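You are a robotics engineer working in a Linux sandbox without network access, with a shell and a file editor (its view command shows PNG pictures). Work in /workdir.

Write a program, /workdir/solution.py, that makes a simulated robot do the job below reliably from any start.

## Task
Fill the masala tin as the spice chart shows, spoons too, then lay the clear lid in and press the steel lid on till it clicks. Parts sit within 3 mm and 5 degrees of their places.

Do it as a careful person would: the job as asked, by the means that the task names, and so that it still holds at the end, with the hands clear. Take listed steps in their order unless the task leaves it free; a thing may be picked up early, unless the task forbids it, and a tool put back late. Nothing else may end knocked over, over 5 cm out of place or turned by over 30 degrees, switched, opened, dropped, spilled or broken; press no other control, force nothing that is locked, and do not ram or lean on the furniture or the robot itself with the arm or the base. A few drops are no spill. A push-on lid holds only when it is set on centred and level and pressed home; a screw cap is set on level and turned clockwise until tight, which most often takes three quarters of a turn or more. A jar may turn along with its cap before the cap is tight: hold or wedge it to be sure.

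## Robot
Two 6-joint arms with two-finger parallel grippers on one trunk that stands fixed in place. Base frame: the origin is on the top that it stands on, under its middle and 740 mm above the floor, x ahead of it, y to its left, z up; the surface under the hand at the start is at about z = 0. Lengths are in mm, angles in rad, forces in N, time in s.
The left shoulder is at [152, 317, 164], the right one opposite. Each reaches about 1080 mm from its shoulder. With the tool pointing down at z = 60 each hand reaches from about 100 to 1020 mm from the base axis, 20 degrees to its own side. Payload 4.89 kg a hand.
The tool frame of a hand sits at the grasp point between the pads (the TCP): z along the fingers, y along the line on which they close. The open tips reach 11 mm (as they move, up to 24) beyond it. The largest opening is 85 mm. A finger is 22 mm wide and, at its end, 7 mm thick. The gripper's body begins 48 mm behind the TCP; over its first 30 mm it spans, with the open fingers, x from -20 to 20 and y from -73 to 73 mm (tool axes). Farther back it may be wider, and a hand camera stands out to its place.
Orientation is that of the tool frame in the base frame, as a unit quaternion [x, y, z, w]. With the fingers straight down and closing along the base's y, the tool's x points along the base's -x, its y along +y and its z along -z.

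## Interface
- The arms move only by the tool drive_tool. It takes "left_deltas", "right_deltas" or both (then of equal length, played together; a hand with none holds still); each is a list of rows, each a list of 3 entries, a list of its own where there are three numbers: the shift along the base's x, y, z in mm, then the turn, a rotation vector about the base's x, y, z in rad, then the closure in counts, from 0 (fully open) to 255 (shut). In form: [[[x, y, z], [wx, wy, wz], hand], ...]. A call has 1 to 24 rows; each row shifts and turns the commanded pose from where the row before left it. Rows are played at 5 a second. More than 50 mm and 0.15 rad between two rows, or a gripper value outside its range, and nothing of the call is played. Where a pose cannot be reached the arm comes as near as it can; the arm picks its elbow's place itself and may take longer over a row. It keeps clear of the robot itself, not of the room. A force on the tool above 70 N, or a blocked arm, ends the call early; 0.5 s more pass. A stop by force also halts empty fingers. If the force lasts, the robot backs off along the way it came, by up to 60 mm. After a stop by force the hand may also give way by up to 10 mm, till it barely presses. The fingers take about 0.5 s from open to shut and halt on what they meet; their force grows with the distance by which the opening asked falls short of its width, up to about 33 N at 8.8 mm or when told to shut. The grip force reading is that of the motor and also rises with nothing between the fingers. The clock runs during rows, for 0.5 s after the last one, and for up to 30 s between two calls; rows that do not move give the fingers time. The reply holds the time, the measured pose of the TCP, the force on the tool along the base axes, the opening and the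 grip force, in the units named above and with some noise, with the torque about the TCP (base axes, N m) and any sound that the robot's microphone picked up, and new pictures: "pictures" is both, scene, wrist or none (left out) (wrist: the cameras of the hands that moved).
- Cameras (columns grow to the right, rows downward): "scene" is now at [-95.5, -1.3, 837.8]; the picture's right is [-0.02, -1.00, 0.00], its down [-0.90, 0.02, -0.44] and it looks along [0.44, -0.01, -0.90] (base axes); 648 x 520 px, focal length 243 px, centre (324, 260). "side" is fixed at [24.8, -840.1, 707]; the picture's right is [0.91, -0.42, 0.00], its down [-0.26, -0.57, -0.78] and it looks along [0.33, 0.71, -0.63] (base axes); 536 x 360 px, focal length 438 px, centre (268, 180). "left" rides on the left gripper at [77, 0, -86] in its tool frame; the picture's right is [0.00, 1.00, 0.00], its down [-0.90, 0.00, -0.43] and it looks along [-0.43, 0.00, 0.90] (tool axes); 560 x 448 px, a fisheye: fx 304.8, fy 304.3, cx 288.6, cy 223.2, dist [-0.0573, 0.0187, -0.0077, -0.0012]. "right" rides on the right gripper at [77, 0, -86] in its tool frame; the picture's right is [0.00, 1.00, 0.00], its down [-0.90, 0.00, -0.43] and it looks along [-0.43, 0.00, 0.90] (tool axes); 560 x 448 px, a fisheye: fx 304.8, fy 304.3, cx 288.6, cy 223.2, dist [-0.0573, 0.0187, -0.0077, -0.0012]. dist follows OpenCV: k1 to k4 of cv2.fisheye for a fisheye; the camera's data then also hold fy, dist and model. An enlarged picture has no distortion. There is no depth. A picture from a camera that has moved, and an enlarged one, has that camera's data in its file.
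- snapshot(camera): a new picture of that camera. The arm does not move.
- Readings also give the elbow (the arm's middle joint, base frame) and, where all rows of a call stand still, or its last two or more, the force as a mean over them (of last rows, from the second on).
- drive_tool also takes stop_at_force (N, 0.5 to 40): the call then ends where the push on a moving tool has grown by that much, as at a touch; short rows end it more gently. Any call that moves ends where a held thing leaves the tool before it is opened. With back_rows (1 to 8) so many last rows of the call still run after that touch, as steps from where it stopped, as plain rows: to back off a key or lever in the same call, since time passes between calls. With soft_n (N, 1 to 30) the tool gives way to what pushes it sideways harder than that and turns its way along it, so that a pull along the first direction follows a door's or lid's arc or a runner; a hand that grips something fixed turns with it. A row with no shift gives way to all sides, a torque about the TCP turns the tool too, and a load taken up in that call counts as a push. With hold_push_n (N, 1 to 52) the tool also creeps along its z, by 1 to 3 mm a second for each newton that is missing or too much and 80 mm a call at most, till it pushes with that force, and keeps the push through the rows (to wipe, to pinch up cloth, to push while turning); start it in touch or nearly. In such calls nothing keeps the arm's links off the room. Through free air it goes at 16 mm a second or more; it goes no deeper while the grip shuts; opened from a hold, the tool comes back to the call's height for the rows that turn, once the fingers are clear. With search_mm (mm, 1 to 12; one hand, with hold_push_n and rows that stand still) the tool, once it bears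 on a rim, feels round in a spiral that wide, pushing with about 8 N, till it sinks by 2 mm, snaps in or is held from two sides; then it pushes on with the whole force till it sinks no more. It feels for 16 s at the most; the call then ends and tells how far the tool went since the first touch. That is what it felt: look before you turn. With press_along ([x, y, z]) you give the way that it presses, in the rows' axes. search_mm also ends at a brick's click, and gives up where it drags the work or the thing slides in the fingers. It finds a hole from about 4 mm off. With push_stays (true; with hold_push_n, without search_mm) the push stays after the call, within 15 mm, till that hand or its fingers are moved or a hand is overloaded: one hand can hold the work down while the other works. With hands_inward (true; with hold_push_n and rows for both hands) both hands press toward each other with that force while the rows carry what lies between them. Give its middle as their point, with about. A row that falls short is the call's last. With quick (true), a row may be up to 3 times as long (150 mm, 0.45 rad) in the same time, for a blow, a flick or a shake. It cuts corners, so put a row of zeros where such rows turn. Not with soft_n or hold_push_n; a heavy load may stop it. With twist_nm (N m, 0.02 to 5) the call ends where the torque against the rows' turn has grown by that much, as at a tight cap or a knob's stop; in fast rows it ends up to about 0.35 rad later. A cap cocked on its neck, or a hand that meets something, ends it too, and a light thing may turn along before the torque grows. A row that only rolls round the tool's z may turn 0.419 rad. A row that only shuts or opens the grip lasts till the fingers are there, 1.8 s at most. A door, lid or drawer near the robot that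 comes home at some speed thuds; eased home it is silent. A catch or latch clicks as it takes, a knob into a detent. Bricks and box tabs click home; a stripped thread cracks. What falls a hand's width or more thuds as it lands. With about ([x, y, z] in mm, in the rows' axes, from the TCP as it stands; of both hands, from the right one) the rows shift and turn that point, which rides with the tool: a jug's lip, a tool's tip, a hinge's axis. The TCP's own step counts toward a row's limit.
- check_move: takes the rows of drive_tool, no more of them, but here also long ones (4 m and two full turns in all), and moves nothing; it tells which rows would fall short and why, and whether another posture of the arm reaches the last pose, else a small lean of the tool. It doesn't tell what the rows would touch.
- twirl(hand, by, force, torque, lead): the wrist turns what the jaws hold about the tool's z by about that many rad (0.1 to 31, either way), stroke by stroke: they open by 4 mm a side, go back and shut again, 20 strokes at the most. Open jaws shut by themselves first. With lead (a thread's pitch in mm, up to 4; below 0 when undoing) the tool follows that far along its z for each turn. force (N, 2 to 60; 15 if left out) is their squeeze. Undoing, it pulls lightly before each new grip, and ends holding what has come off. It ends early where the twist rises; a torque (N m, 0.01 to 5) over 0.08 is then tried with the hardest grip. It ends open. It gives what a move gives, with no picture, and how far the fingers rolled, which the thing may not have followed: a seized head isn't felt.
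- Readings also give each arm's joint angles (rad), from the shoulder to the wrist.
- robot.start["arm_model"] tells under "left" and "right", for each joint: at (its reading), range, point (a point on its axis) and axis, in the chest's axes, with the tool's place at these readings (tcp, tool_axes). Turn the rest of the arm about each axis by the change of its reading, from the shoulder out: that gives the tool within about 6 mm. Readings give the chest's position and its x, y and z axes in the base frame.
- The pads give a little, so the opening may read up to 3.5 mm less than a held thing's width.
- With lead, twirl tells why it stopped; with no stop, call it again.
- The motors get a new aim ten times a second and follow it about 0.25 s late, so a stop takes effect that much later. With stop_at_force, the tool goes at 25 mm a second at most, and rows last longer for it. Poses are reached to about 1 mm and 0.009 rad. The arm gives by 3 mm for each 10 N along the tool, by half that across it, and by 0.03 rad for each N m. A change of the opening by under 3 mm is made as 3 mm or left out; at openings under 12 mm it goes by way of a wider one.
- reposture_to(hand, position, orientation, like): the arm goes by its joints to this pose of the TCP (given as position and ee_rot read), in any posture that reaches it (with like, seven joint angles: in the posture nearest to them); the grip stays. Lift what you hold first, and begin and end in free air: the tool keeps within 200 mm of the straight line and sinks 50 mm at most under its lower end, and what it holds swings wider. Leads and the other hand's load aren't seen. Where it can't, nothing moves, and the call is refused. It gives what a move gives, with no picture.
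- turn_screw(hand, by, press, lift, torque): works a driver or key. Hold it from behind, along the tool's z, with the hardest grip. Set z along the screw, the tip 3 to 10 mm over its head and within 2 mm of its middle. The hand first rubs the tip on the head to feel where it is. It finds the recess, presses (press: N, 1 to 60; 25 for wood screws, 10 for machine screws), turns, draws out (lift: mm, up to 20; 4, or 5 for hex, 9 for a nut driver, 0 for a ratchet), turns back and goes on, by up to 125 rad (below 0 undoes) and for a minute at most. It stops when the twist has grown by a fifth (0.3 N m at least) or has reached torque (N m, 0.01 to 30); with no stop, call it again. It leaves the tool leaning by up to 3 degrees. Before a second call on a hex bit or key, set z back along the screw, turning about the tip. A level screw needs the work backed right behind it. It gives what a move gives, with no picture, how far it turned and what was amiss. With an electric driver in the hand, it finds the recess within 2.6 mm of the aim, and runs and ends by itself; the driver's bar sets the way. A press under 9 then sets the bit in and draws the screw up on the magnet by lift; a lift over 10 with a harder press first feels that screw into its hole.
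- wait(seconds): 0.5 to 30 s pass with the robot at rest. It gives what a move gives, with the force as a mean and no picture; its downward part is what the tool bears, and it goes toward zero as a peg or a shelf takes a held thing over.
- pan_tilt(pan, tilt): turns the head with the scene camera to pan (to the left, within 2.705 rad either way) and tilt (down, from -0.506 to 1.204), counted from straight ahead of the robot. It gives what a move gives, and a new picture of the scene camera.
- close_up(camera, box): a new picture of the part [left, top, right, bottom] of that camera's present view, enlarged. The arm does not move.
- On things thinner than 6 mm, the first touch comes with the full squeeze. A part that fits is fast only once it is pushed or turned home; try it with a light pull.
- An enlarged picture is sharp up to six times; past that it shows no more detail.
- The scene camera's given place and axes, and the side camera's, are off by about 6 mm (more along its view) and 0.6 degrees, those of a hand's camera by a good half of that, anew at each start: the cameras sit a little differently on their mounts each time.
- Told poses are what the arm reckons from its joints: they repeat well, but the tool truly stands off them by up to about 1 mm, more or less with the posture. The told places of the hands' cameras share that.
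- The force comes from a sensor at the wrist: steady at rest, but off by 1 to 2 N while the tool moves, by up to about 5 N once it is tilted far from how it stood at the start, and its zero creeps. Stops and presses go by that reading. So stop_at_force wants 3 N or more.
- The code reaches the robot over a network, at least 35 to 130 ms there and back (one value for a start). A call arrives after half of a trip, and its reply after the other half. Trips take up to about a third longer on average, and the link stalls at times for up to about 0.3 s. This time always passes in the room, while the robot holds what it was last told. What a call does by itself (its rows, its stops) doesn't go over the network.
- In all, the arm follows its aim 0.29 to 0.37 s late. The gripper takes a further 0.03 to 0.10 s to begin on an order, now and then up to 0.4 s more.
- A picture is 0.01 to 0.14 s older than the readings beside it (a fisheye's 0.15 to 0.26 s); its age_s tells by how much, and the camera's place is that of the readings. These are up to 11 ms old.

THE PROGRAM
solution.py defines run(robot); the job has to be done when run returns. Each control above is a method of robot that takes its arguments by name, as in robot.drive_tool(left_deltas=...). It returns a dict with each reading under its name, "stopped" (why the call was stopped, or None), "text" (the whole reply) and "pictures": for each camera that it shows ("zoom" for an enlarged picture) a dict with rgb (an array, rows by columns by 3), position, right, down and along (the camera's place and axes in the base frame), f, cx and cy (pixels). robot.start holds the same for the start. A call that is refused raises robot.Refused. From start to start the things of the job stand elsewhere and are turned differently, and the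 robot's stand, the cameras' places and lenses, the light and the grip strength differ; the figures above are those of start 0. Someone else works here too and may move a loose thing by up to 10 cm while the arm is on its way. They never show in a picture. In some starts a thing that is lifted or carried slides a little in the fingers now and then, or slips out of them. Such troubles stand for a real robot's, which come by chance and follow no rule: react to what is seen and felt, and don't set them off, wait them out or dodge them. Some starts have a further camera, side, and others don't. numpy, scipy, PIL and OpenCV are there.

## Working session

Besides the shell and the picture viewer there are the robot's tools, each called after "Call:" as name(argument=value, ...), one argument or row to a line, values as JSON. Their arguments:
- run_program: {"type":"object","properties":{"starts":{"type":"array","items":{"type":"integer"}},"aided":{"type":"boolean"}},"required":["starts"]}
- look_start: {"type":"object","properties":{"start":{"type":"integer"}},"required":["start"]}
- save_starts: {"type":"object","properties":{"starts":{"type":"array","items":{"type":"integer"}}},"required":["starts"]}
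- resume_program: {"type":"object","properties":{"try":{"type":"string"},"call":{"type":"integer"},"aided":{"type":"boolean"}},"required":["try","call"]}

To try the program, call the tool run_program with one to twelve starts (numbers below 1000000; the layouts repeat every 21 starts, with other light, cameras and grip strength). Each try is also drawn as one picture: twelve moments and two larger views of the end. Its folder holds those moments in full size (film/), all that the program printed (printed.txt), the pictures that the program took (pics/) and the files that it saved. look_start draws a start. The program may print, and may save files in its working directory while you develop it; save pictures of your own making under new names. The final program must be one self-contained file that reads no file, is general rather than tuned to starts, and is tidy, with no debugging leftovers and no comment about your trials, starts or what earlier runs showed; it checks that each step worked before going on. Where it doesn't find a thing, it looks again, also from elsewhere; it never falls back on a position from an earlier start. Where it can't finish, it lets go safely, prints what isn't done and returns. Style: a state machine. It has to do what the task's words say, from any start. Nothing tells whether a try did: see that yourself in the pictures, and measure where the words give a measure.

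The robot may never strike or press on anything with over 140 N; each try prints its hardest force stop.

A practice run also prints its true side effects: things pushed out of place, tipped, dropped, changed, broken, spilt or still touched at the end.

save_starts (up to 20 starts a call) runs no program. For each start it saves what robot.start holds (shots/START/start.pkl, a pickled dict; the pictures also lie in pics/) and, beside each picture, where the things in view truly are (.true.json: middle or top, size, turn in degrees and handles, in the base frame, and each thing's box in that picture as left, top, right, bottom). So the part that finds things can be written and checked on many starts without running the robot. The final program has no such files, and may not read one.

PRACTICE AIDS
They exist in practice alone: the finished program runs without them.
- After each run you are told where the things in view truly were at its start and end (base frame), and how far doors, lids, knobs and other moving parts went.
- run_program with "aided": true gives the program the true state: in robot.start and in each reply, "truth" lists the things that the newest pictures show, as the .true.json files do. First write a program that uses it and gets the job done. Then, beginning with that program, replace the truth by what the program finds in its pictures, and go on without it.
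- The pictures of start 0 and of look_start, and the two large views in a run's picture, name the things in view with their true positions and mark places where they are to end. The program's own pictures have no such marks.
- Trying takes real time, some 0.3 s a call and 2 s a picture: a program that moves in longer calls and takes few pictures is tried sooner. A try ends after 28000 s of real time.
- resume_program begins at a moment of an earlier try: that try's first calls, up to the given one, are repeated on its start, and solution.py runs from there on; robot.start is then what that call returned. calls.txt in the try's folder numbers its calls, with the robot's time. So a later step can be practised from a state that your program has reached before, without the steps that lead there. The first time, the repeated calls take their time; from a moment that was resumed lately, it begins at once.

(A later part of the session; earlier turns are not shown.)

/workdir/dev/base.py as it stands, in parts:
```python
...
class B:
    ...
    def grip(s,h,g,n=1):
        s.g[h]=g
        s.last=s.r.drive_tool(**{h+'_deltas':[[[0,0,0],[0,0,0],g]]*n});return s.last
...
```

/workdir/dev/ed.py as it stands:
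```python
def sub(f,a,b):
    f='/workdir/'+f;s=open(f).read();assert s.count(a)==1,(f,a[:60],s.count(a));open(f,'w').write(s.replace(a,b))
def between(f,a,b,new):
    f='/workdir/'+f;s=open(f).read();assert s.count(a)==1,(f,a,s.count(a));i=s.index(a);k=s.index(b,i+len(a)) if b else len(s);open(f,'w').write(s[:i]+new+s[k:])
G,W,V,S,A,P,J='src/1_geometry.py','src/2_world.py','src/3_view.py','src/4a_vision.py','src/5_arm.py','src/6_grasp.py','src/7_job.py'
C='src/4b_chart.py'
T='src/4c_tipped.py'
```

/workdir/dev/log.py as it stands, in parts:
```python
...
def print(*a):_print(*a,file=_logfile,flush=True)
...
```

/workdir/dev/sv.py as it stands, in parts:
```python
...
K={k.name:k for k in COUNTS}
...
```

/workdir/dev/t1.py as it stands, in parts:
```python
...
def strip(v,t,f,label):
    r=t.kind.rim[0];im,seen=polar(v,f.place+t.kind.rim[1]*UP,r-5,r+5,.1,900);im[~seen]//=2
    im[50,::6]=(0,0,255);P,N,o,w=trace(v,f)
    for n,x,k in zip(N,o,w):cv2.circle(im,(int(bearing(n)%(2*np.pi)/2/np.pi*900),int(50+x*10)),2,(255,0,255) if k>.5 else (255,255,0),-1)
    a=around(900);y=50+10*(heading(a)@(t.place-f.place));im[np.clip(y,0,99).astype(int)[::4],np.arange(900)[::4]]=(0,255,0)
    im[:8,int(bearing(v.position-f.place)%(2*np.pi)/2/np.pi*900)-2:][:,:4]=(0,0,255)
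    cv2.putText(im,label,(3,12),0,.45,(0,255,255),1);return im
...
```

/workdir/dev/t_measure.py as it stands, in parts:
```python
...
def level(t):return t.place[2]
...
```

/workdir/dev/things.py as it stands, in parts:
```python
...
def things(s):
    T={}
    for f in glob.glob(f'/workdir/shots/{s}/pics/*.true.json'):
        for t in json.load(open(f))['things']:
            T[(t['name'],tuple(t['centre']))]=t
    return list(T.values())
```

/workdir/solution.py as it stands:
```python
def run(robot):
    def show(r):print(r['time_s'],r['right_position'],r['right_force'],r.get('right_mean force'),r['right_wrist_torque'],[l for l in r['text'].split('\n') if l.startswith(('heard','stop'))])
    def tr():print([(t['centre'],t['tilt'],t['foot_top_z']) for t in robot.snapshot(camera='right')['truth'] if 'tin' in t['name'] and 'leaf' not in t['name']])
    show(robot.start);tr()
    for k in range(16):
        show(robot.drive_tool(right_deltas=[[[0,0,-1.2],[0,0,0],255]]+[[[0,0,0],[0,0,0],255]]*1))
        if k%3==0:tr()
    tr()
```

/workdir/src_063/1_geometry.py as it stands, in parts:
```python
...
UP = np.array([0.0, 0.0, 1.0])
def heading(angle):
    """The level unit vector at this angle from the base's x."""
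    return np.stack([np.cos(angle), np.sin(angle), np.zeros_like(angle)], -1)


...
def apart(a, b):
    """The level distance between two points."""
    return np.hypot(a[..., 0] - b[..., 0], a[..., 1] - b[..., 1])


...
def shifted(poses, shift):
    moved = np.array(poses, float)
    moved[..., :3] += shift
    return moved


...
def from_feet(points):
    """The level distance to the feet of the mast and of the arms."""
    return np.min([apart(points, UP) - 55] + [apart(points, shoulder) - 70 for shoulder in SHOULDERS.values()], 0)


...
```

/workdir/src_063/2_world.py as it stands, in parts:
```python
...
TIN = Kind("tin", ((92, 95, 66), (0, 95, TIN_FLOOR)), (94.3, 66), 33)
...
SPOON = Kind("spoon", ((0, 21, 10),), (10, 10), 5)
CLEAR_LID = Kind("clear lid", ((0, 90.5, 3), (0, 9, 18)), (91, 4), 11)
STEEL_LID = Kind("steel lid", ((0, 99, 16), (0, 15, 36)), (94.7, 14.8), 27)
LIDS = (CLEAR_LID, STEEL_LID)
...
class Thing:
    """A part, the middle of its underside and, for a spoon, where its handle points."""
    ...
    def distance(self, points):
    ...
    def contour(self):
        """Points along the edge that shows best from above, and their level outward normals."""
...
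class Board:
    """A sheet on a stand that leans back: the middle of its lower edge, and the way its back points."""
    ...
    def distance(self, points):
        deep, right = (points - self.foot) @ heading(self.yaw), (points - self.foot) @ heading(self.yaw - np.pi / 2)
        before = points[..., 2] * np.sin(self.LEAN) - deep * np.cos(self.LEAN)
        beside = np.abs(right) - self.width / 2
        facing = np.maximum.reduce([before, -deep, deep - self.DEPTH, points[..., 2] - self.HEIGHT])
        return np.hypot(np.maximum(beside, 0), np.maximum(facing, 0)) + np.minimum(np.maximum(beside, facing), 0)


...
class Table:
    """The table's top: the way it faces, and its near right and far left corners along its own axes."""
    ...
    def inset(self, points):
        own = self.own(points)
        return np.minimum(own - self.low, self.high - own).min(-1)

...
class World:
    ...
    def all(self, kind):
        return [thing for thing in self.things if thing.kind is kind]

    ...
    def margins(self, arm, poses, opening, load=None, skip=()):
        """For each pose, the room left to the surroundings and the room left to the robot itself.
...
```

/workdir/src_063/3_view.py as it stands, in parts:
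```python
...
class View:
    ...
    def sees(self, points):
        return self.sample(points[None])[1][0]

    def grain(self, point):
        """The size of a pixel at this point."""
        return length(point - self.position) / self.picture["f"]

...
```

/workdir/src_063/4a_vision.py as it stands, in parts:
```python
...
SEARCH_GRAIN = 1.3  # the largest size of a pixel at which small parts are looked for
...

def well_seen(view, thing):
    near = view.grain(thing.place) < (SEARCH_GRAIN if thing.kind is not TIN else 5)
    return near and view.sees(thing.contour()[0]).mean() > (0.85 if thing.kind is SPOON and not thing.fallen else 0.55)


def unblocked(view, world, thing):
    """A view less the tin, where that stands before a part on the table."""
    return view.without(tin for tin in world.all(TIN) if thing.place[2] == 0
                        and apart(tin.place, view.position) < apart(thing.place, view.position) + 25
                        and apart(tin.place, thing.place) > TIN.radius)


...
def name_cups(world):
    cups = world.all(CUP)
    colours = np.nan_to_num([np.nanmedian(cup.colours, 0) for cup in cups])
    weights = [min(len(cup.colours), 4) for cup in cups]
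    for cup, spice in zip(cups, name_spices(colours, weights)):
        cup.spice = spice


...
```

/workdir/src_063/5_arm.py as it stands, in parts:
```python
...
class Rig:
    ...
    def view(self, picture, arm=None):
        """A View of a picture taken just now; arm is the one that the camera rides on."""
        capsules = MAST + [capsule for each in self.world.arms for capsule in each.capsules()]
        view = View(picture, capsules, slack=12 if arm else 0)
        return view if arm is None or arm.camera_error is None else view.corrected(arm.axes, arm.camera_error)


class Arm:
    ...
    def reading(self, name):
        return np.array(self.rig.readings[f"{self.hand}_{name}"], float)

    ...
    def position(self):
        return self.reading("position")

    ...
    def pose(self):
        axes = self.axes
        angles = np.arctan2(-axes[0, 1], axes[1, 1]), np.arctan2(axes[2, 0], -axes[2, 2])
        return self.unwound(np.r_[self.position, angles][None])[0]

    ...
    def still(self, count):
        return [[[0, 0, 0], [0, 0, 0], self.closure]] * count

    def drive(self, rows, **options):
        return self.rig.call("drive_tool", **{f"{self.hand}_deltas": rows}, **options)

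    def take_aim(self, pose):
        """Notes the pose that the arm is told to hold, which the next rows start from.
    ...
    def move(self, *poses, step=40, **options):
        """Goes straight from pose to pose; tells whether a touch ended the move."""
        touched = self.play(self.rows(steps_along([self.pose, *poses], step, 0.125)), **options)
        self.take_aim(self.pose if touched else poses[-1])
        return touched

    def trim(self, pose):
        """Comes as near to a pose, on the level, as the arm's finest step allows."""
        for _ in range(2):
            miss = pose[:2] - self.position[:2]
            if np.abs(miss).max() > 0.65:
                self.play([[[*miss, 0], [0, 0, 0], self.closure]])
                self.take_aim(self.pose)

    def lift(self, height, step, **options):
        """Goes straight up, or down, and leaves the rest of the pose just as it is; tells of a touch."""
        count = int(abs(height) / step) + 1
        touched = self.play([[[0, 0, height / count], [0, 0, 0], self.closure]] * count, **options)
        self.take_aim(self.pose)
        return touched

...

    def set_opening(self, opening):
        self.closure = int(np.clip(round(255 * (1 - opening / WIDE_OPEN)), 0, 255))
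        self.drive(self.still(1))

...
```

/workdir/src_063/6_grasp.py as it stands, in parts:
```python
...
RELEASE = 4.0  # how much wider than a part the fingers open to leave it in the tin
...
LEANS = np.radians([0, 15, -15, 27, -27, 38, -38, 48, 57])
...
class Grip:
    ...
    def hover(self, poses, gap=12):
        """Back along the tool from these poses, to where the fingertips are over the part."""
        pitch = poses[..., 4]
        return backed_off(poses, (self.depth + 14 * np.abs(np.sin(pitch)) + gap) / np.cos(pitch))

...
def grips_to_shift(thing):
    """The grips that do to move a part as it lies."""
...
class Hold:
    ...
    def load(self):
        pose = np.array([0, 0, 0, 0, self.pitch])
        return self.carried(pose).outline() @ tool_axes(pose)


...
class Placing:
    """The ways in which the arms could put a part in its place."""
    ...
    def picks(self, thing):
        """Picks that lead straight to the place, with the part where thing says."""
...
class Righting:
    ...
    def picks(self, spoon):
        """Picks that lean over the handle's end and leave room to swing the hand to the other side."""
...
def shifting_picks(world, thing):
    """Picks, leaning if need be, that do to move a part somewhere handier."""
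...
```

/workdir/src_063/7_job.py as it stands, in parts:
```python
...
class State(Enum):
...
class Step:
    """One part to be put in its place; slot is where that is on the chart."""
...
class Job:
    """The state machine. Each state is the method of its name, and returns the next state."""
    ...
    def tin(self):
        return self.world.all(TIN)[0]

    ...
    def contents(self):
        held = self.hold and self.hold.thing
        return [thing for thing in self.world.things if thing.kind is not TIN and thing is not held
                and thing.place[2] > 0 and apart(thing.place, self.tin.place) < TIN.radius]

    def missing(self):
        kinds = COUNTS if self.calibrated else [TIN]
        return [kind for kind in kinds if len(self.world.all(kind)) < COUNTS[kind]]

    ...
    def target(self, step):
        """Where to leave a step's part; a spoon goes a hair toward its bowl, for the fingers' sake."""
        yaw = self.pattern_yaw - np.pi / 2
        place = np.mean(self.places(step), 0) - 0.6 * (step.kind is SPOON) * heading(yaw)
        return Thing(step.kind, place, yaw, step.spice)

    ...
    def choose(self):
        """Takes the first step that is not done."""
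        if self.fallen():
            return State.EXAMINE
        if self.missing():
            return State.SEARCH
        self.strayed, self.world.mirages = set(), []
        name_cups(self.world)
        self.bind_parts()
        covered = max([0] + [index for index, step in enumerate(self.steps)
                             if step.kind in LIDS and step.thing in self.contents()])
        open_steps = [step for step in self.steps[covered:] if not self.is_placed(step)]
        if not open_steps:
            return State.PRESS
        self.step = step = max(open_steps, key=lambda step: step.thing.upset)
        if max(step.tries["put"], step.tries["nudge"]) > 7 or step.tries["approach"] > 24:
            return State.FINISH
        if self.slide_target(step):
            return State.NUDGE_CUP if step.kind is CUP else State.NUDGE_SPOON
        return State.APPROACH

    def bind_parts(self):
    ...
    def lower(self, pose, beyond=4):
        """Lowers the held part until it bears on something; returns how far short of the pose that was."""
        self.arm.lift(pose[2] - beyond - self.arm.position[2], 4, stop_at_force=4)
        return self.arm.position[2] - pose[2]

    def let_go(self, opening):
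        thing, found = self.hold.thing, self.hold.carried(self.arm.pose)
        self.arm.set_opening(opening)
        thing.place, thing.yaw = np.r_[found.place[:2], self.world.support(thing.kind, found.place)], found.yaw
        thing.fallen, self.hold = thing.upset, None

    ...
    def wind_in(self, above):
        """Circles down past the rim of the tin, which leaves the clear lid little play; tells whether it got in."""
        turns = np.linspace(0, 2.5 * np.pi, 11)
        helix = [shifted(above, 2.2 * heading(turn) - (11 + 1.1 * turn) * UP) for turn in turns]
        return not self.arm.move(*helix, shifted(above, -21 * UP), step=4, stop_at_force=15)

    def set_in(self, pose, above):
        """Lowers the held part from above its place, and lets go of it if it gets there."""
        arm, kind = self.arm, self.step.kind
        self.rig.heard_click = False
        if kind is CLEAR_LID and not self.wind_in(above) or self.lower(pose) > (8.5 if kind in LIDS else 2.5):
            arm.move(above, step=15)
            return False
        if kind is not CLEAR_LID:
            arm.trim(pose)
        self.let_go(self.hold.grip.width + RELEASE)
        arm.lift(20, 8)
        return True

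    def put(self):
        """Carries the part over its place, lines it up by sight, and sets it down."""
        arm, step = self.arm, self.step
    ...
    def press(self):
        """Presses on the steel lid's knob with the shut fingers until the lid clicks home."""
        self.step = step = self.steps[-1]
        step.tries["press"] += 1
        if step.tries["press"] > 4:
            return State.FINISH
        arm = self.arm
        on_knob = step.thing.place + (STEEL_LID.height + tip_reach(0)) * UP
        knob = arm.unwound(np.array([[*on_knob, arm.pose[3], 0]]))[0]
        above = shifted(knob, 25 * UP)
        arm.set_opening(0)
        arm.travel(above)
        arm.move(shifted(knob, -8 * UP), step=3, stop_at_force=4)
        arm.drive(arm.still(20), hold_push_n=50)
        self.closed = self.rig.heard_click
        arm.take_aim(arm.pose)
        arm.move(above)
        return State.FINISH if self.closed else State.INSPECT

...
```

Call:
resume_program(
  try="063_start95",
  call=423,
  aided=true,
)

```text
start 95: the program ran to its end; ended at 611 s after 24 calls; force stops 0; side effects: masala lid is still touched; picture: runs/066_start95/film.png
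truly, at the start (base frame, mm): masala tin middle [207.0, 93.0, 33.0], turned -125.0 degrees; salt cup middle [72.0, -249.0, 20.0], turned 15.0 degrees; turmeric cup middle [-17.0, 147.0, 20.0], turned -14.0 degrees; mustard cup middle [547.0, 282.0, 20.0], turned -37.0 degrees; coriander cup middle [462.0, 132.0, 20.0], turned -126.0 degrees; chilli cup middle [351.0, 202.0, 20.0], turned 130.0 degrees; cardamom cup middle [174.0, -133.0, 20.0], turned -160.0 degrees; cumin cup middle [378.0, 82.0, 20.0], turned -129.0 degrees; spice spoon middle [44.0, 223.0, 5.0], turned -168.0 degrees; spice spoon middle [474.0, 353.0, 5.0], turned 161.0 degrees; clear inner lid middle [252.0, 396.0, 9.0], turned -43.0 degrees; masala tin lid middle [-94.0, -188.0, 18.0], turned -131.0 degrees; masala tin leaflet middle [659.0, 90.0, 133.0], turned -124.0 degrees; spice chart middle [400.0, -255.0, 133.0], turned -118.0 degrees
truly, at the end (base frame, mm): masala tin middle [209.0, 93.0, 33.0], turned -125.0 degrees; salt cup middle [209.0, 93.0, 24.0], turned -43.0 degrees; turmeric cup middle [157.0, 124.0, 24.0], turned 15.0 degrees; mustard cup middle [156.0, 64.0, 24.0], turned 180.0 degrees; coriander cup middle [207.0, 33.0, 24.0], turned -180.0 degrees; chilli cup middle [261.0, 61.0, 24.0], turned 129.0 degrees; cardamom cup middle [262.0, 123.0, 24.0], turned 12.0 degrees; cumin cup middle [211.0, 154.0, 24.0], turned -25.0 degrees; spice spoon middle [158.0, 125.0, 33.0], turned -121.0 degrees; clear inner lid middle [208.0, 93.0, 53.0], turned -103.0 degrees; masala tin lid middle [209.0, 93.0, 72.0], turned -166.0 degrees; spice chart middle [400.0, -255.0, 133.0], turned -118.0 degrees; masala tin leaflet middle [659.0, 90.0, 133.0], turned -124.0 degrees
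593.8 [206.5, 91.0, 121.2] [-0.5, 0.2, 0.3] None [0.03, -0.08, 0.0] ["stopped in row 9 (right hand): the force on the tool changed by as much as was asked; the commanded pose now lies on the row's line, as far along as the tool got"]
[([209.0, 92.0, 33.0], 0, [0.0, 66.0]), ([206.0, 95.0, 78.0], 4, [51.0, 106.0])]
594.8 [206.4, 90.0, 120.9] [-0.5, -0.2, 2.0] None [0.04, -0.06, 0.02] []
[([209.0, 92.0, 33.0], 0, [0.0, 66.0]), ([207.0, 94.0, 78.0], 4, [51.0, 106.0])]
595.9 [206.4, 90.0, 120.9] [-0.7, -0.8, 5.4] None [-0.04, -0.05, 0.02] []
596.9 [206.4, 90.1, 120.8] [-1.1, -1.4, 7.8] None [-0.06, -0.07, 0.01] []
598.0 [206.5, 90.1, 120.8] [-1.8, -1.8, 10.3] None [-0.11, -0.13, -0.01] []
[([209.0, 92.0, 33.0], 0, [0.0, 66.0]), ([207.0, 94.0, 78.0], 4, [51.0, 106.0])]
599.0 [206.5, 90.1, 120.8] [-2.5, -3.2, 15.1] None [-0.12, -0.13, -0.03] []
600.1 [206.5, 90.1, 120.7] [-2.9, -4.1, 17.8] None [-0.1, -0.14, -0.03] []
601.1 [206.7, 90.3, 120.3] [-2.7, -4.3, 19.4] None [-0.15, -0.17, -0.04] []
[([209.0, 92.0, 33.0], 0, [0.0, 66.0]), ([207.0, 94.0, 78.0], 4, [51.0, 104.0])]
602.2 [206.8, 90.3, 120.3] [-3.4, -4.8, 22.7] None [-0.21, -0.12, -0.03] []
603.2 [206.9, 90.4, 120.2] [-3.9, -5.5, 24.9] None [-0.2, -0.15, -0.04] []
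604.2 [206.8, 90.4, 120.2] [-1.3, -5.7, 27.2] None [-0.26, -0.18, -0.05] []
[([209.0, 92.0, 33.0], 0, [0.0, 66.0]), ([207.0, 94.0, 78.0], 4, [51.0, 104.0])]
605.3 [206.9, 90.5, 119.8] [-4.5, -6.2, 29.8] None [-0.3, -0.18, -0.06] []
606.3 [206.2, 90.3, 114.0] [-2.0, -4.2, 20.4] None [-0.18, -0.04, 0.0] ['heard: snap']
607.4 [206.3, 90.3, 114.0] [-2.9, -4.4, 22.3] None [-0.18, -0.09, 0.01] []
[([209.0, 93.0, 33.0], 0, [0.0, 66.0]), ([209.0, 93.0, 72.0], 0, [54.0, 90.0])]
608.4 [206.3, 90.3, 114.0] [-3.7, -5.4, 27.4] None [-0.25, -0.08, -0.01] []
609.5 [206.3, 90.4, 114.0] [-3.8, -6.2, 29.7] None [-0.23, -0.05, 0.0] []
610.5 [206.4, 90.5, 114.0] [-4.0, -6.6, 31.8] None [-0.3, -0.01, -0.01] []
[([209.0, 93.0, 33.0], 0, [0.0, 66.0]), ([209.0, 93.0, 72.0], 0, [54.0, 90.0])]
[([209.0, 93.0, 33.0], 0, [0.0, 66.0]), ([209.0, 93.0, 72.0], 0, [54.0, 90.0])]
```

```bash
cd /workdir && cat src/*.py > solution.py && cat >> solution.py <<'E'
def run(robot):
    np.set_printoptions(suppress=True,precision=1)
    rig=Rig(robot);arm=rig.world.arms[1];arm.closure=255
    def tr():
        T={t['name']:t for t in robot.snapshot(camera='right')['truth']};l=T['masala tin lid'];t=T.get('masala tin')
        if t:tr.tin=np.array(t['centre'])
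        return np.array(l['centre'])-tr.tin*[1,1,0],l['tilt'],tr.tin[:2]
    tr.tin=np.array([209.,92,33])
    print(arm.pose,tr())
    z0=arm.pose[2];seat=z0-(tr()[0][2]-72)
    for mode in ('plain','helix','search'):
      for off in ([0,0],[2.5,0],[0,2.5],[-1.8,-1.8]):
        d=tr()[0];above=shifted(arm.pose,np.r_[off-d[:2],0]);above[2]=seat+24;arm.move(above);a=tr();s=''
        if mode=='helix':
            turns=np.linspace(0,2.5*np.pi,11)
            s=arm.move(*[shifted(above,2.2*heading(t)-(11+1.1*t)*UP) for t in turns],shifted(above,-21*UP),step=4,stop_at_force=15)
        arm.lift(seat-4-arm.position[2],4,stop_at_force=4);sh=arm.position[2]-seat
        if mode=='search':
            r=arm.drive(arm.still(20),hold_push_n=8,search_mm=4);arm.take_aim(arm.pose);s=r['stopped']
        print(mode,a[0],'short %.1f %.1f'%(sh,arm.position[2]-seat),'F',arm.reading('force'),tr(),rig.heard_click,s)
        if rig.heard_click:return
        arm.move(above,step=10)
E
```

```text
(no output)
```

Call:
resume_program(
  try="063_start95",
  call=406,
  aided=true,
)

```text
start 95: the program ran to its end; ended at 680 s after 82 calls; force stops 0; side effects: masala lid is still touched; picture: runs/067_start95/film.png
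truly, at the start (base frame, mm): masala tin middle [207.0, 93.0, 33.0], turned -125.0 degrees; salt cup middle [72.0, -249.0, 20.0], turned 15.0 degrees; turmeric cup middle [-17.0, 147.0, 20.0], turned -14.0 degrees; mustard cup middle [547.0, 282.0, 20.0], turned -37.0 degrees; coriander cup middle [462.0, 132.0, 20.0], turned -126.0 degrees; chilli cup middle [351.0, 202.0, 20.0], turned 130.0 degrees; cardamom cup middle [174.0, -133.0, 20.0], turned -160.0 degrees; cumin cup middle [378.0, 82.0, 20.0], turned -129.0 degrees; spice spoon middle [44.0, 223.0, 5.0], turned -168.0 degrees; spice spoon middle [474.0, 353.0, 5.0], turned 161.0 degrees; clear inner lid middle [252.0, 396.0, 9.0], turned -43.0 degrees; masala tin lid middle [-94.0, -188.0, 18.0], turned -131.0 degrees; masala tin leaflet middle [659.0, 90.0, 133.0], turned -124.0 degrees; spice chart middle [400.0, -255.0, 133.0], turned -118.0 degrees
truly, at the end (base frame, mm): masala tin middle [211.0, 89.0, 33.0], turned -127.0 degrees; salt cup middle [210.0, 90.0, 24.0], turned -45.0 degrees; turmeric cup middle [159.0, 123.0, 24.0], turned 13.0 degrees; mustard cup middle [156.0, 62.0, 24.0], turned 178.0 degrees; coriander cup middle [207.0, 28.0, 24.0], turned 178.0 degrees; chilli cup middle [262.0, 55.0, 24.0], turned 127.0 degrees; cardamom cup middle [265.0, 118.0, 24.0], turned 10.0 degrees; cumin cup middle [214.0, 151.0, 24.0], turned -27.0 degrees; spice spoon middle [160.0, 123.0, 33.0], turned -123.0 degrees; clear inner lid middle [210.0, 90.0, 53.0], turned -105.0 degrees; masala tin lid middle [210.0, 87.0, 98.0], turned -165.0 degrees; spice chart middle [400.0, -255.0, 133.0], turned -118.0 degrees; masala tin leaflet middle [659.0, 90.0, 133.0], turned -124.0 degrees
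[206.8  94.4 121.6   1.    0. ] (array([-2.,  3., 96.]), 5, array([209.,  92.]))
plain [-1.  0. 96.] short 6.8 6.8 F [-0.5  0.4 -1.7] (array([-1.,  0., 78.]), 4, array([209.,  92.])) False 
plain [ 2.  1. 96.] short 19.3 19.3 F [-0.4  0.2 -2.2] (array([ 2.,  1., 91.]), 4, array([210.,  91.])) False 
plain [ 0.  2. 96.] short 8.7 8.7 F [-1.1  0.5 -2.4] (array([ 0.,  2., 81.]), 4, array([210.,  91.])) False 
plain [-2. -2. 96.] short 8.5 8.5 F [-1.1  1.7 -2.3] (array([-2., -1., 80.]), 5, array([210.,  91.])) False 
helix [ 1.  0. 96.] short 3.0 3.0 F [ 0.2  0.1 -2.2] (array([ 0.,  1., 75.]), 1, array([211.,  89.])) False False
helix [ 2.  0. 96.] short 1.4 1.4 F [-0.5  0.3 -1.7] (array([-1.,  0., 74.]), 0, array([214.,  89.])) False False
helix [ 0.  2. 97.] short 1.2 1.2 F [ 0.   0.  -1.5] (array([ 0.,  0., 74.]), 0, array([215.,  91.])) False False
helix [-3. -2. 96.] short 3.2 3.2 F [-0.5 -0.1 -2.3] (array([ 0.,  0., 76.]), 0, array([213.,  90.])) False False
search [ 0.  1. 96.] short 1.1 0.8 F [ 1.2 -0.7  6.3] (array([-1.,  0., 73.]), 0, array([213.,  90.])) False None
search [ 3. -1. 97.] short 9.8 0.4 F [-0.5  0.3 -1.3] (array([ 1.,  0., 73.]), 0, array([212.,  89.])) False stopped in row 18 (right hand): it sank and bears again, or is held from two sides; the commanded pose is now the measured one
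search [ 0.  2. 97.] short 6.1 -0.4 F [ 0.3 -0.9  6.3] (array([ 0.,  1., 73.]), 0, array([211.,  90.])) False None
search [-2. -3. 97.] short 4.9 -0.5 F [-0.4  0.   1.3] (array([ 0.,  0., 73.]), 0, array([211.,  90.])) False stopped in row 16 (right hand): it sank and bears again, or is held from two sides; the commanded pose is now the measured one
```

```bash
cd /workdir/dev && python3 - <<'E'
from ed import *
sub(A,'''    def set_opening(self, opening):
''','''    def feel_round(self):
        """Circles under a light push, so that a lid that has caught on a rim sinks level."""
        self.drive(self.still(20), hold_push_n=8, search_mm=4)
        self.take_aim(self.pose)

    def set_opening(self, opening):
''')
between(J,'''        self.rig.heard_click = False
''','''        self.let_go(self.hold.grip.width + RELEASE)
''','''        self.rig.heard_click = False
        short = self.lower(pose) if kind is not CLEAR_LID or self.wind_in(above) else np.inf
        if kind is STEEL_LID and 2.2 < short < 16:
            arm.feel_round()
            arm.lift(3, 3)
            short = self.lower(pose)
        if short > {CLEAR_LID: 8.5, STEEL_LID: 4}.get(kind, 2.5):
            arm.move(above, step=15)
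            return False
        if kind not in LIDS:
            arm.trim(pose)
''')
sub(J,'''"""Presses on the steel lid's knob with the shut fingers until the lid clicks home."""''','''"""Presses on the steel lid's knob with the shut fingers, a little harder each time, until it clicks home."""''')
between(J,'''        arm.drive(arm.still(20), hold_push_n=50)
''','''        return State.FINISH if self.closed else State.INSPECT''','''        if arm.position[2] > knob[2] + 3.5:
            arm.feel_round()
        depth = 0
        while depth < 30 and arm.reading("force")[2] < (15 if self.rig.heard_click else 52):
            arm.lift(-2, 1.5)
            depth += 2
        self.closed = self.rig.heard_click
        arm.lift(depth + 25, 10)
''')
E
cat why.py; cd ../runs/063_start96; awk '{print $1,$2,$4}' calls.txt | tail -330 | awk '{printf "%s%s ", substr($3,1,1), (NR%20==0? "["$1":"$2"]":"")}'; ls pics | tail -150 | grep png | tr '\n' ' '
```

```text
"""why.py RUN name : how each view scores the true thing"""
from sv import *
np.set_printoptions(suppress=True,precision=2,linewidth=200)
run,name=sys.argv[1:3];V=load_views(run);n=0
for d in V:
    if not d['hand'] or d['state'] not in('search','calibrate'):continue
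    v=rview(d);T=[t for t in v.true if name in str(t)]
    if not T:continue
    t=T[0];w=rworld(d,run);s=v.without([x for x in w.loose() if apart(x.place,t.place)>15]+w.boards)
    vis=s.sees(t.contour()[0]).mean()
    if vis<.25:continue
    f=measure(s,t,7,0,-1);print(d['i'],d['hand'],np.round(d['readings'][d['hand']+'_position']),'g%.2f vis %.2f'%(v.grain(t.place),vis),(f.place-t.place)[:2],'sc%.2f sh%.2f'%(f.score,f.share),looks_right(s,f),w.could_hold(f));n+=1
    if n>15:break
d s d d s c d d s d d d d d c d d s c d[304:449.7] d s d s d d d s c d d s d d d d d d c d[324:486.4] d s c d d s d s d d s c d s d d d d d c[344:517.9] d d s c d d s d s d d s c d s d d d d d[364:543.7] d c d d s c d s c d d s d s d d s c d d[384:567.1] c d d s c d d s c d s c d s c d s c d d[404:605.9] s d s d d c d d d d c d d d s c d s c d[424:641.8] s c d s c d c c d s c d d d s c d d s c[444:677.5] d d s c d d s c d d s c d d s c d d s c[464:698.7] d d s c d d s c d d s c d d s c d d s c[484:720.4] d d s c d d s c d d s c d d s c d d s c[504:742.2] d d s c d d s c d d s c d d s c d d s c[524:763.5] d d s c d d s c d d s c d d s c d d s c[544:784.8] d d s c d d s c d d s c d d s c d d s c[564:806.2] d d s c d d s c d d s c d d s c d d s c[584:827.4] d d s c d d s c d d s c d d s c d d s c[604:848.6] d d s c d d s c d d 346_left.png 348_left.png 352_left.png 357_left.png 367_left.png 371_left.png 374_left.png 377_left.png 380_left.png 390_left.png 394_left.png 396_left.png 399_left.png 402_left.png 412_left.png 416_left.png 420_left.png 422_left.png 425_left.png 432_left.png 437_left.png 440_left.png 443_left.png 446_left.png 450_left.png 452_left.png 465_left.png 468_left.png 472_left.png 475_left.png 481_right.png 486_right.png 491_right.png 495_right.png 499_right.png 503_right.png 507_right.png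 511_right.png 515_right.png 519_right.png 524_right.png 528_right.png 532_right.png 536_right.png 540_right.png 544_right.png 548_right.png 552_right.png 556_right.png 561_right.png 565_right.png 569_right.png 573_right.png 577_right.png 581_right.png 585_right.png 589_right.png 593_right.png 597_right.png 602_right.png 606_right.png 610_right.png 614_right.png 618_right.png 622_right.png 626_right.png 630_right.png 634_right.png 638_right.png 643_right.png 647_right.png 651_right.png 655_right.png 659_right.png 663_right.png 
```

```bash
cd /workdir/runs/063_start96/pics && python3 - <<'E'
import cv2,numpy as np
N='437_left 440_left 443_left 446_left 450_left 452_left 465_left 468_left 475_left 481_right 486_right 491_right 495_right 499_right 503_right'.split()
ims=[]
for n in N:
    im=cv2.resize(cv2.imread(n+'.png'),(392,314));cv2.putText(im,n,(5,18),0,.6,(0,0,255),2);ims.append(im)
cv2.imwrite('/workdir/v/show.png',np.vstack([np.hstack(ims[k:k+5]) for k in (0,5,10)]))
E
cat 486_right.json | cut -c1-400
```

```text
{"position": [528.3, -178.9, 57.9], "right": [-0.1711, -0.9852, 0.0018], "down": [-0.2802, 0.0504, 0.9587], "along": [-0.9446, 0.1635, -0.2846], "f": 304.8, "cx": 288.6, "cy": 223.2, "fy": 304.3, "dist": [-0.0573, 0.0187, -0.0077, -0.0012], "model": "fisheye", "age_s": 0.196}
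```

View /workdir/v/show.png

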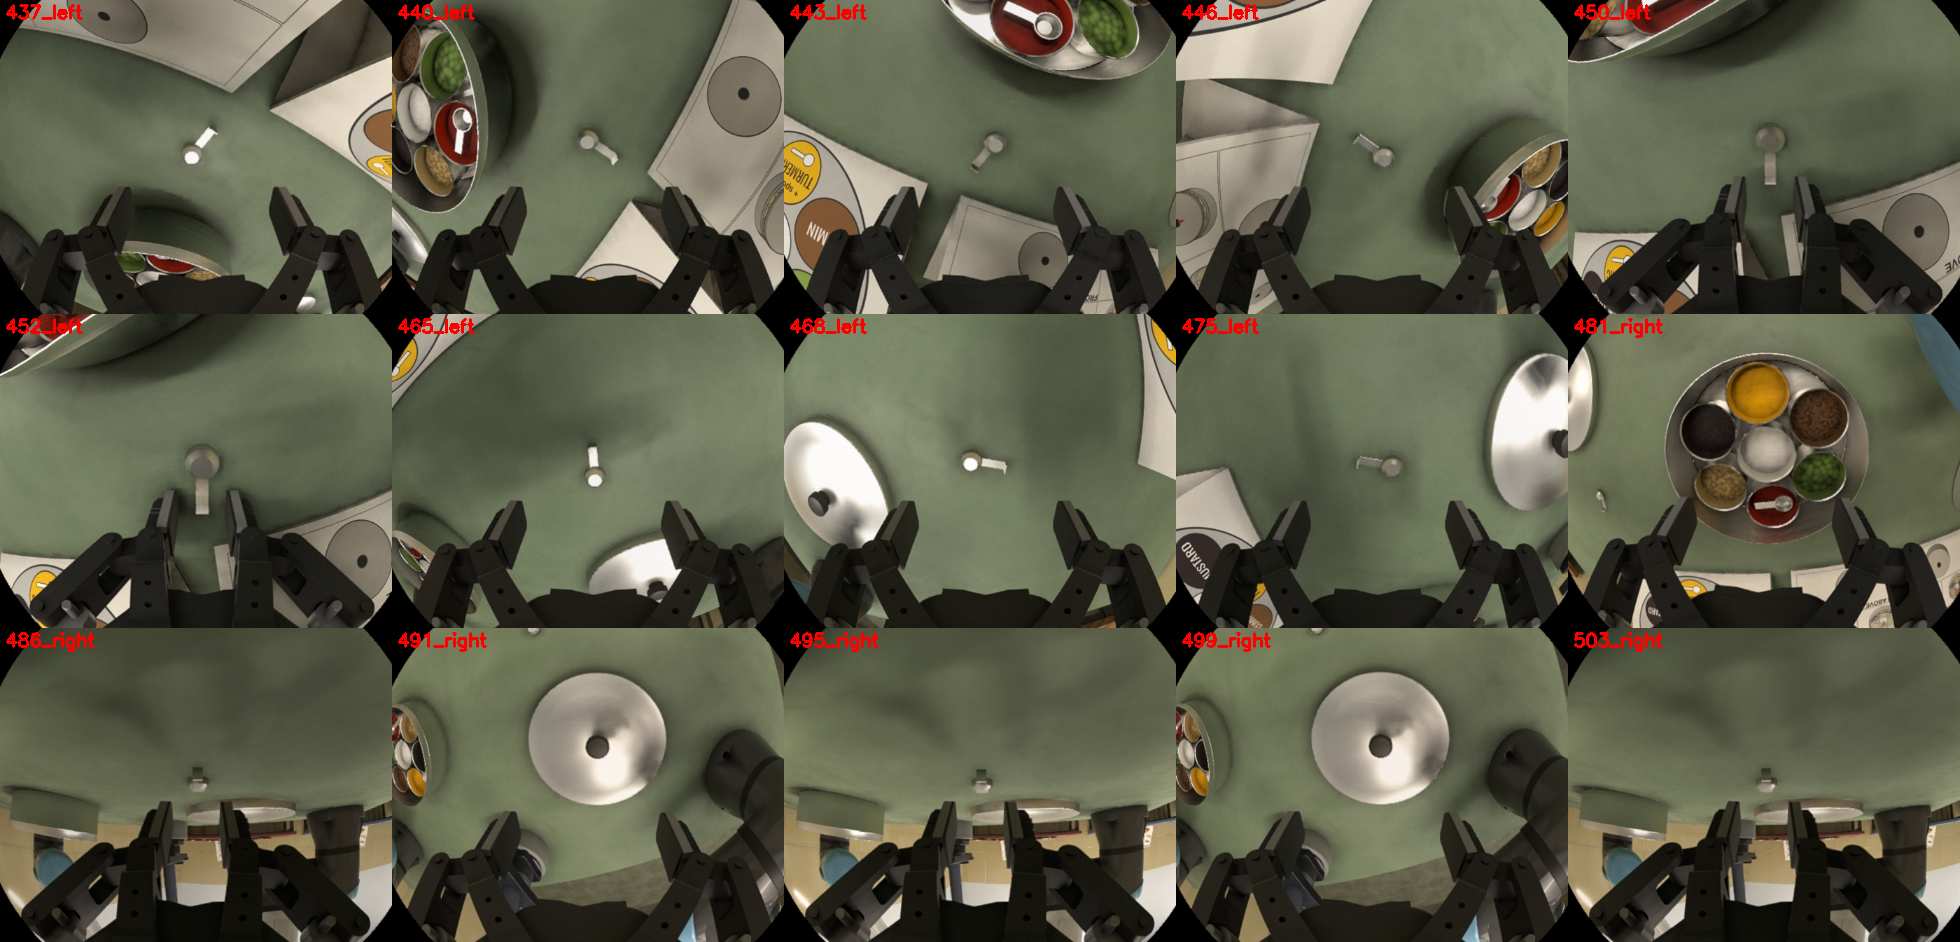

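```bash
cd /workdir/dev && python3 - <<'E'
from ed import *
between(S,'''def well_seen(view, thing):
''','''def unblocked''','''def well_seen(view, thing):
    near = view.grain(thing.place) < (SEARCH_GRAIN if thing.kind is not TIN else 5)
    steep = view.position[2] - thing.place[2] - thing.rim_height > 0.4 * apart(view.position, thing.place)
    needed = 0.85 if thing.kind is SPOON and not thing.fallen else 0.55
    return near and steep and view.sees(thing.contour()[0]).mean() > needed


''')
sub(J,'''            if self.missing():
                return State.SEARCH
            turn = wrap''','''            if self.missing():
                step.failed += [self.pick] if step.tries["approach"] > 3 else []
                return State.SEARCH
            turn = wrap''')
E
cat load.py | head -50; ls; cat > t_94.py <<'E'
from sv import *
np.set_printoptions(suppress=True,precision=1,linewidth=200)
class FR:
    def __init__(s,rd):s.start=rd
def job_at(run,k):
    d=pickle.loads(pickle.load(open(f'/workdir/runs/{run}/dumps.pkl','rb'))[k]);v=pickle.load(open(f'/workdir/runs/{run}/views.pkl','rb'))[3]
    j=Job(FR(v['readings']));w=j.world
    w.table=Table(*d['table']);w.boards=[Board(*b) for b in d['boards']];w.things=[Thing(K[t[0]],*t[1:]) for t in d['things']]
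    j.steps=[Step(K[k],s,n,None if i is None else w.things[i],Counter(t)) for k,s,n,i,t in d['steps']];j.pattern_yaw=d['pattern']
    for a,x in zip(w.arms,d['arms']):a.closure,a.camera_error,a.rest,a.at_rest=x
    return j
if __name__=='__main__':
  j=job_at('064_start94',8);w=j.world;sh=np.array([254,228,0])-j.tin.place
  for t in [j.tin]+j.contents():t.place=t.place+sh
  print([(str(t),t.place) for t in w.things])
  sp=min(w.all(SPOON),key=lambda t:t.place[0])
  for arm,grip,pitch in product(w.arms,grips_to_shift(sp),LEANS):
    poses=grip.poses(arm,sp,pitch);hv=grip.hover(poses)
    room,own=(m.reshape(3,-1).min(0) for m in w.margins(arm,np.concatenate([poses,hv,shifted(poses,14*UP)]),grip.width+4,skip=[sp]))
    k=np.argmax(np.minimum(room,own))
    if min(room[k],own[k])>-25:print(arm.hand,grip.width,round(np.degrees(pitch)),poses[k],'room %.0f own %.0f'%(room[k],own[k]))
E
python3 t_94.py; tail -8 ../runs/063_start94/calls.txt
```

```text
"""exec all src parts into this namespace"""
import glob,pickle,json,sys,os
sys.path.insert(0,'/workdir/dev')
for _f in sorted(glob.glob('/workdir/src/*.py')):
    exec(compile(open(_f).read(),_f,'exec'))
from things import things as true_things
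from tile import tile
def shot(s): return pickle.load(open(f'/workdir/shots/{s}/start.pkl','rb'))
def pose_from(reply,h):
    A=Rotation.from_quat(reply[h+'_ee_rot']).as_matrix()
    return np.r_[reply[h+'_position'],np.arctan2(-A[0,1],A[1,1]),np.arctan2(A[2,0],-A[2,2])]
def caps_from(reply):
    return MAST+[c for h in SIDES for c in Skeleton(h,pose_from(reply,h)).capsules(reply[h+'_grip_width'])]
exec(open('/workdir/dev/aid.py').read())
def load_views(run):
    out=[]
    for d in [d for f in sorted(glob.glob(f'/workdir/runs/{run}/views*.pkl')) for d in pickle.load(open(f,'rb'))]:
        d['run']=run;d['i']=len(out);out.append(d)
    return out
def make_view(d):
    pic=dict(d['pic']);pic['rgb']=cv2.imdecode(pic['rgb'],1)
    v=View(pic,caps_from(d['readings']));v.d=d;w=World();world_from_truth(w,d['truth']);v.true=w.things;return v
def polar(view,c,r0,r1,step=.25,n=180):
    r=np.arange(r0,r1,step);P=c+r[:,None,None]*heading(around(n))[None]
    col,seen=view.sample(P);return np.clip(np.exp(col)-8,0,255).astype(np.uint8)[...,::-1].copy(),seen
aid.py
bad.pkl
base.py
bias.pkl
board_cache.pkl
build.sh
cal.pkl
calib.py
ed.py
ex.pkl
fitself.py
kin0.py
l2.sh
l3.sh
lay.py
lg.sh
load.py
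log.py
mont.py
patch.py
resume.py
room.py
showv.py
slips.py
sp.pkl
sptrue.pkl
sv.py
t1.py
t_R.py
t_b2.py
t_b3.py
t_b4.py
t_bias.py
t_bias2.py
t_boards.py
t_col.py
t_cups.py
t_est.py
t_est2.py
t_fit.py
t_flip.py
t_kind.py
t_kind2.py
t_measure.py
t_odd.py
t_plan.py
t_prof.py
t_rel.py
t_route.py
t_route2.py
t_scene.py
t_sp.py
t_spoon.py
t_spoon2.py
t_stock.py
t_table.py
t_tin.py
t_tip.py
t_tip0.py
things.py
tile.py
tip.pkl
trace.py
truthy.py
why.py
x.py
x_collect.py
x_drag.py
x_drop.py
x_env.py
x_helix.py
x_rim.py
x_riml.py
x_rims.py
x_rims2.py
x_rims3.py
x_stop.py
xd.sh
[('tin', array([254., 228.,   0.])), ('chilli cup', array([314.8, 223.7,   4. ])), ('coriander cup', array([280.7, 173.5,   4. ])), ('cumin cup', array([325.2,  14.5,   0. ])), ('cardamom cup', array([475.2, 237.1,   0. ])), ('turmeric cup', array([193.9, 232.4,   4. ])), ('spoon', array([153. , 323.8,   0. ])), ('steel lid', array([ 179.5, -216.7,    0. ])), ('salt cup', array([253.1, 227.6,   4. ])), ('mustard cup', array([219.3, 178. ,   4. ])), ('clear lid', array([295.4, 554.6,   0. ])), ('spoon', array([456.3, 431.1,   0. ]))]
left 42 27 [153.5 318.8  26.7  -1.5   0.5] room -16 own -10
left 42 -27 [153.5 318.8  26.7   1.7  -0.5] room -16 own -10
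left 42 38 [153.7 317.   26.2  -1.5   0.7] room -16 own 18
left 42 48 [153.9 315.6  25.   -1.5   0.8] room -22 own 18
left 20 -15 [166.9 323.5  28.    2.7  -0.3] room -1 own -22
left 20 27 [167.1 320.1  28.4  -1.    0.5] room -5 own -4
left 20 -27 [167.8 320.6  28.4   2.3  -0.5] room 0 own 17
left 20 38 [169.2 319.1  27.7  -0.8   0.7] room -12 own 17
left 20 -38 [169.2 319.1  27.7   2.3  -0.7] room -12 own 38
left 20 48 [166.9 315.8  26.2  -1.3   0.8] room -12 own 31
left 20 57 [173.6 320.1  24.3  -0.5   1. ] room -9 own 35
right 20 -38 [170.8 329.   27.7   3.7  -0.7] room -15 own -21
334 536.9 s check_move
335 538.0 s drive_tool
336 538.1 s snapshot
337 543.1 s check_move
338 544.2 s drive_tool
339 544.3 s snapshot
340 549.3 s check_move
341 552.7 s drive_tool
```

```bash
cd /workdir/dev && cat things.py | head -20; grep -h "locate" ../runs/0{31,32,33,40,42,51,55,59,60,61}_*/log.txt | grep -v None | python3 -c "
import sys,re,numpy as np
for l in sys.stdin:
    m=re.findall(r'\[([^]]*)\]',l);a,b=[np.array(x.split(),float) for x in m[:2]]
    if np.linalg.norm(a-b)>15:print(l.split('[')[0].strip()[7:],a[:2].round(),(b-a)[:2].round(),round(np.linalg.norm(a-b)),end='; ')
"; echo; grep -l "did not stay" ../runs/0{31,32,33,40,42,51,55,59,60,61}_*/log.txt | wc -l
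cat > t_mc.py <<'E'
from t_94 import *
import time
rng=np.random.default_rng(int(sys.argv[1]))
R={}
for r in sorted(os.listdir('../runs')):
    if r[:3] in('040','042','051','061','059','060'):R[int(r.split('start')[1])%21]=r
n=0;t0=time.time()
while time.time()-t0<float(sys.argv[2]):
  for lay,r in R.items():
    try:j=job_at(r,0)
    except Exception as e:continue
    k=0
    try:
      while j.missing():k+=1;j=job_at(r,k)
    except Exception:continue
    w=j.world;name_cups(w);j.bind_parts()
    t=j.tin if rng.random()<.4 else w.things[rng.integers(len(w.things))]
    for _ in range(50):
        p=t.place+rng.uniform(40,100)*heading(rng.uniform(0,6.3))
        if min(w.room((p+2*UP)[None],[t])[0],w.table.inset(p),from_feet(p))-t.kind.radius>5:break
    else:continue
    d=p-t.place;t.place=p;n+=1
    for s in j.steps:
        x=s.thing
        if x is t or apart(x.place,t.place)<t.kind.radius+130 or t is j.tin and s.kind is not CUP:
            try:ok=any(True for _ in Placing(w,x,j.target(s)).picks(x)) or any(True for _ in shifting_picks(w,x));why='pick'
            except Trouble as e:ok=False;why='place'
            if not ok:print('lay',lay,'moved',t,d[:2].round(),'to',p[:2].round(),'stuck',x,x.place[:2].round(),why,'feet %.0f board %.0f tin %.0f'%(from_feet(x.place),min(b.distance(x.place) for b in w.boards),apart(x.place,j.tin.place)),flush=True);pickle.dump((r,k,w.things.index(t),p),open('mc_%s_%d.pkl'%(sys.argv[1],n),'wb'))
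        x.place=j.target(s).place
print('cases',n)
E
(python3 t_mc.py 1 420 > /tmp/a.txt & python3 t_mc.py 2 420 > /tmp/b.txt; wait); cat /tmp/a.txt /tmp/b.txt
```

```text
import json,glob
def things(s):
    T={}
    for f in glob.glob(f'/workdir/shots/{s}/pics/*.true.json'):
        for t in json.load(open(f))['things']:
            T[(t['name'],tuple(t['centre']))]=t
    return list(T.values())
mustard cup [ 96. -77.] [ 48. -17.] 51; tin [300.  48.] [ -28. -117.] 121; tin [280. -68.] [ 53. -55.] 77; mustard cup [406. 279.] [-27.  53.] 59; cumin cup [325.  12.] [ 14. -60.] 61; tin [207.  93.] [18. -8.] 20; tin [226.  86.] [ 89. -33.] 95; cumin cup [431.   8.] [-10. -56.] 56; tin [263. 148.] [-22.  -3.] 22; salt cup [ 135. -210.] [-59. -66.] 88; tin [ 313. -111.] [ 13. -55.] 56; tin [ 325. -168.] [10. 12.] 15; chilli cup [369. 253.] [ -1. -57.] 57; tin [321.  68.] [-17.  -1.] 17; tin [301.  68.] [90. 74.] 117; tin [393. 141.] [-10. -21.] 23; tin [383. 120.] [ -6. -52.] 53; tin [384.  66.] [  4. -41.] 41; tin [388.  23.] [  6. -32.] 33; tin [ 212. -163.] [-13. -18.] 22; tin [ 200. -182.] [-12. -18.] 21; tin [330.  95.] [ -1. -41.] 41; tin [328.  53.] [  1. -44.] 44; tin [329.   9.] [  1. -34.] 34; steel lid [ 154. -254.] [ 48. -34.] 59; tin [320. 128.] [-18. -20.] 27; salt cup [ 60. 106.] [ 37. -55.] 66; tin [321. 114.] [-23.   0.] 23; tin [330. -90.] [-20. -26.] 33; tin [ 308. -116.] [ -4. -21.] 22; tin [300.  48.] [-21.  -4.] 22; chilli cup [440. 477.] [-71. -23.] 75; chilli cup [369. 454.] [-26.  -9.] 27; salt cup [369. -52.] [  0. -59.] 59; salt cup [ 369. -110.] [  0. -37.] 37; cardamom cup [444.  39.] [31. 44.] 54; turmeric cup [200.  30.] [-79.   9.] 80; turmeric cup [121.  39.] [-18.   2.] 18; spoon [ 44. 223.] [ 8. 55.] 55; salt cup [ 366. -263.] [  9. -54.] 54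; cumin cup [363.  -1.] [-41. -58.] 71; steel lid [ 176. -215.] [ 30. -49.] 57; steel lid [ 206. -264.] [ 10. -18.] 21; coriander cup [281. 106.] [-39. -34.] 52; cardamom cup [255. -62.] [-66.   1.] 66; salt cup [ 527. -420.] [ -7. -60.] 60; salt cup [ 374. -198.] [-13. -58.] 60; salt cup [ 361. -256.] [ -5. -24.] 24; mustard cup [332.  93.] [40. 32.] 51; tin [275. 186.] [15.  9.] 18; turmeric cup [430. -82.] [-38.  47.] 60; turmeric cup [392. -35.] [-14.  20.] 25; salt cup [ 401. -116.] [-93.  24.] 96; spoon [276. 301.] [-58.  14.] 60; spoon [217. 315.] [-27.   5.] 28; turmeric cup [ 93. -34.] [-23. -81.] 84; 
3
lay 11 moved tin [-10.  98.] to [197. 191.] stuck spoon [474. 353.] place feet 350 board 213 tin 322
cases 260
lay 16 moved tin [ -5. -82.] to [ 187. -187.] stuck spoon [342. 126.] place feet 309 board 177 tin 349
lay 10 moved tin [-39.  43.] to [255. 228.] stuck spoon [152. 323.] pick feet 63 board 411 tin 140
lay 10 moved tin [-42.  62.] to [252. 246.] stuck spoon [152. 323.] pick feet 63 board 411 tin 126
lay 10 moved tin [-42.  62.] to [252. 246.] stuck spoon [457. 430.] place feet 327 board 107 tin 275
lay 16 moved tin [-65. -76.] to [ 127. -180.] stuck spoon [342. 126.] place feet 309 board 177 tin 374
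cases 280
```

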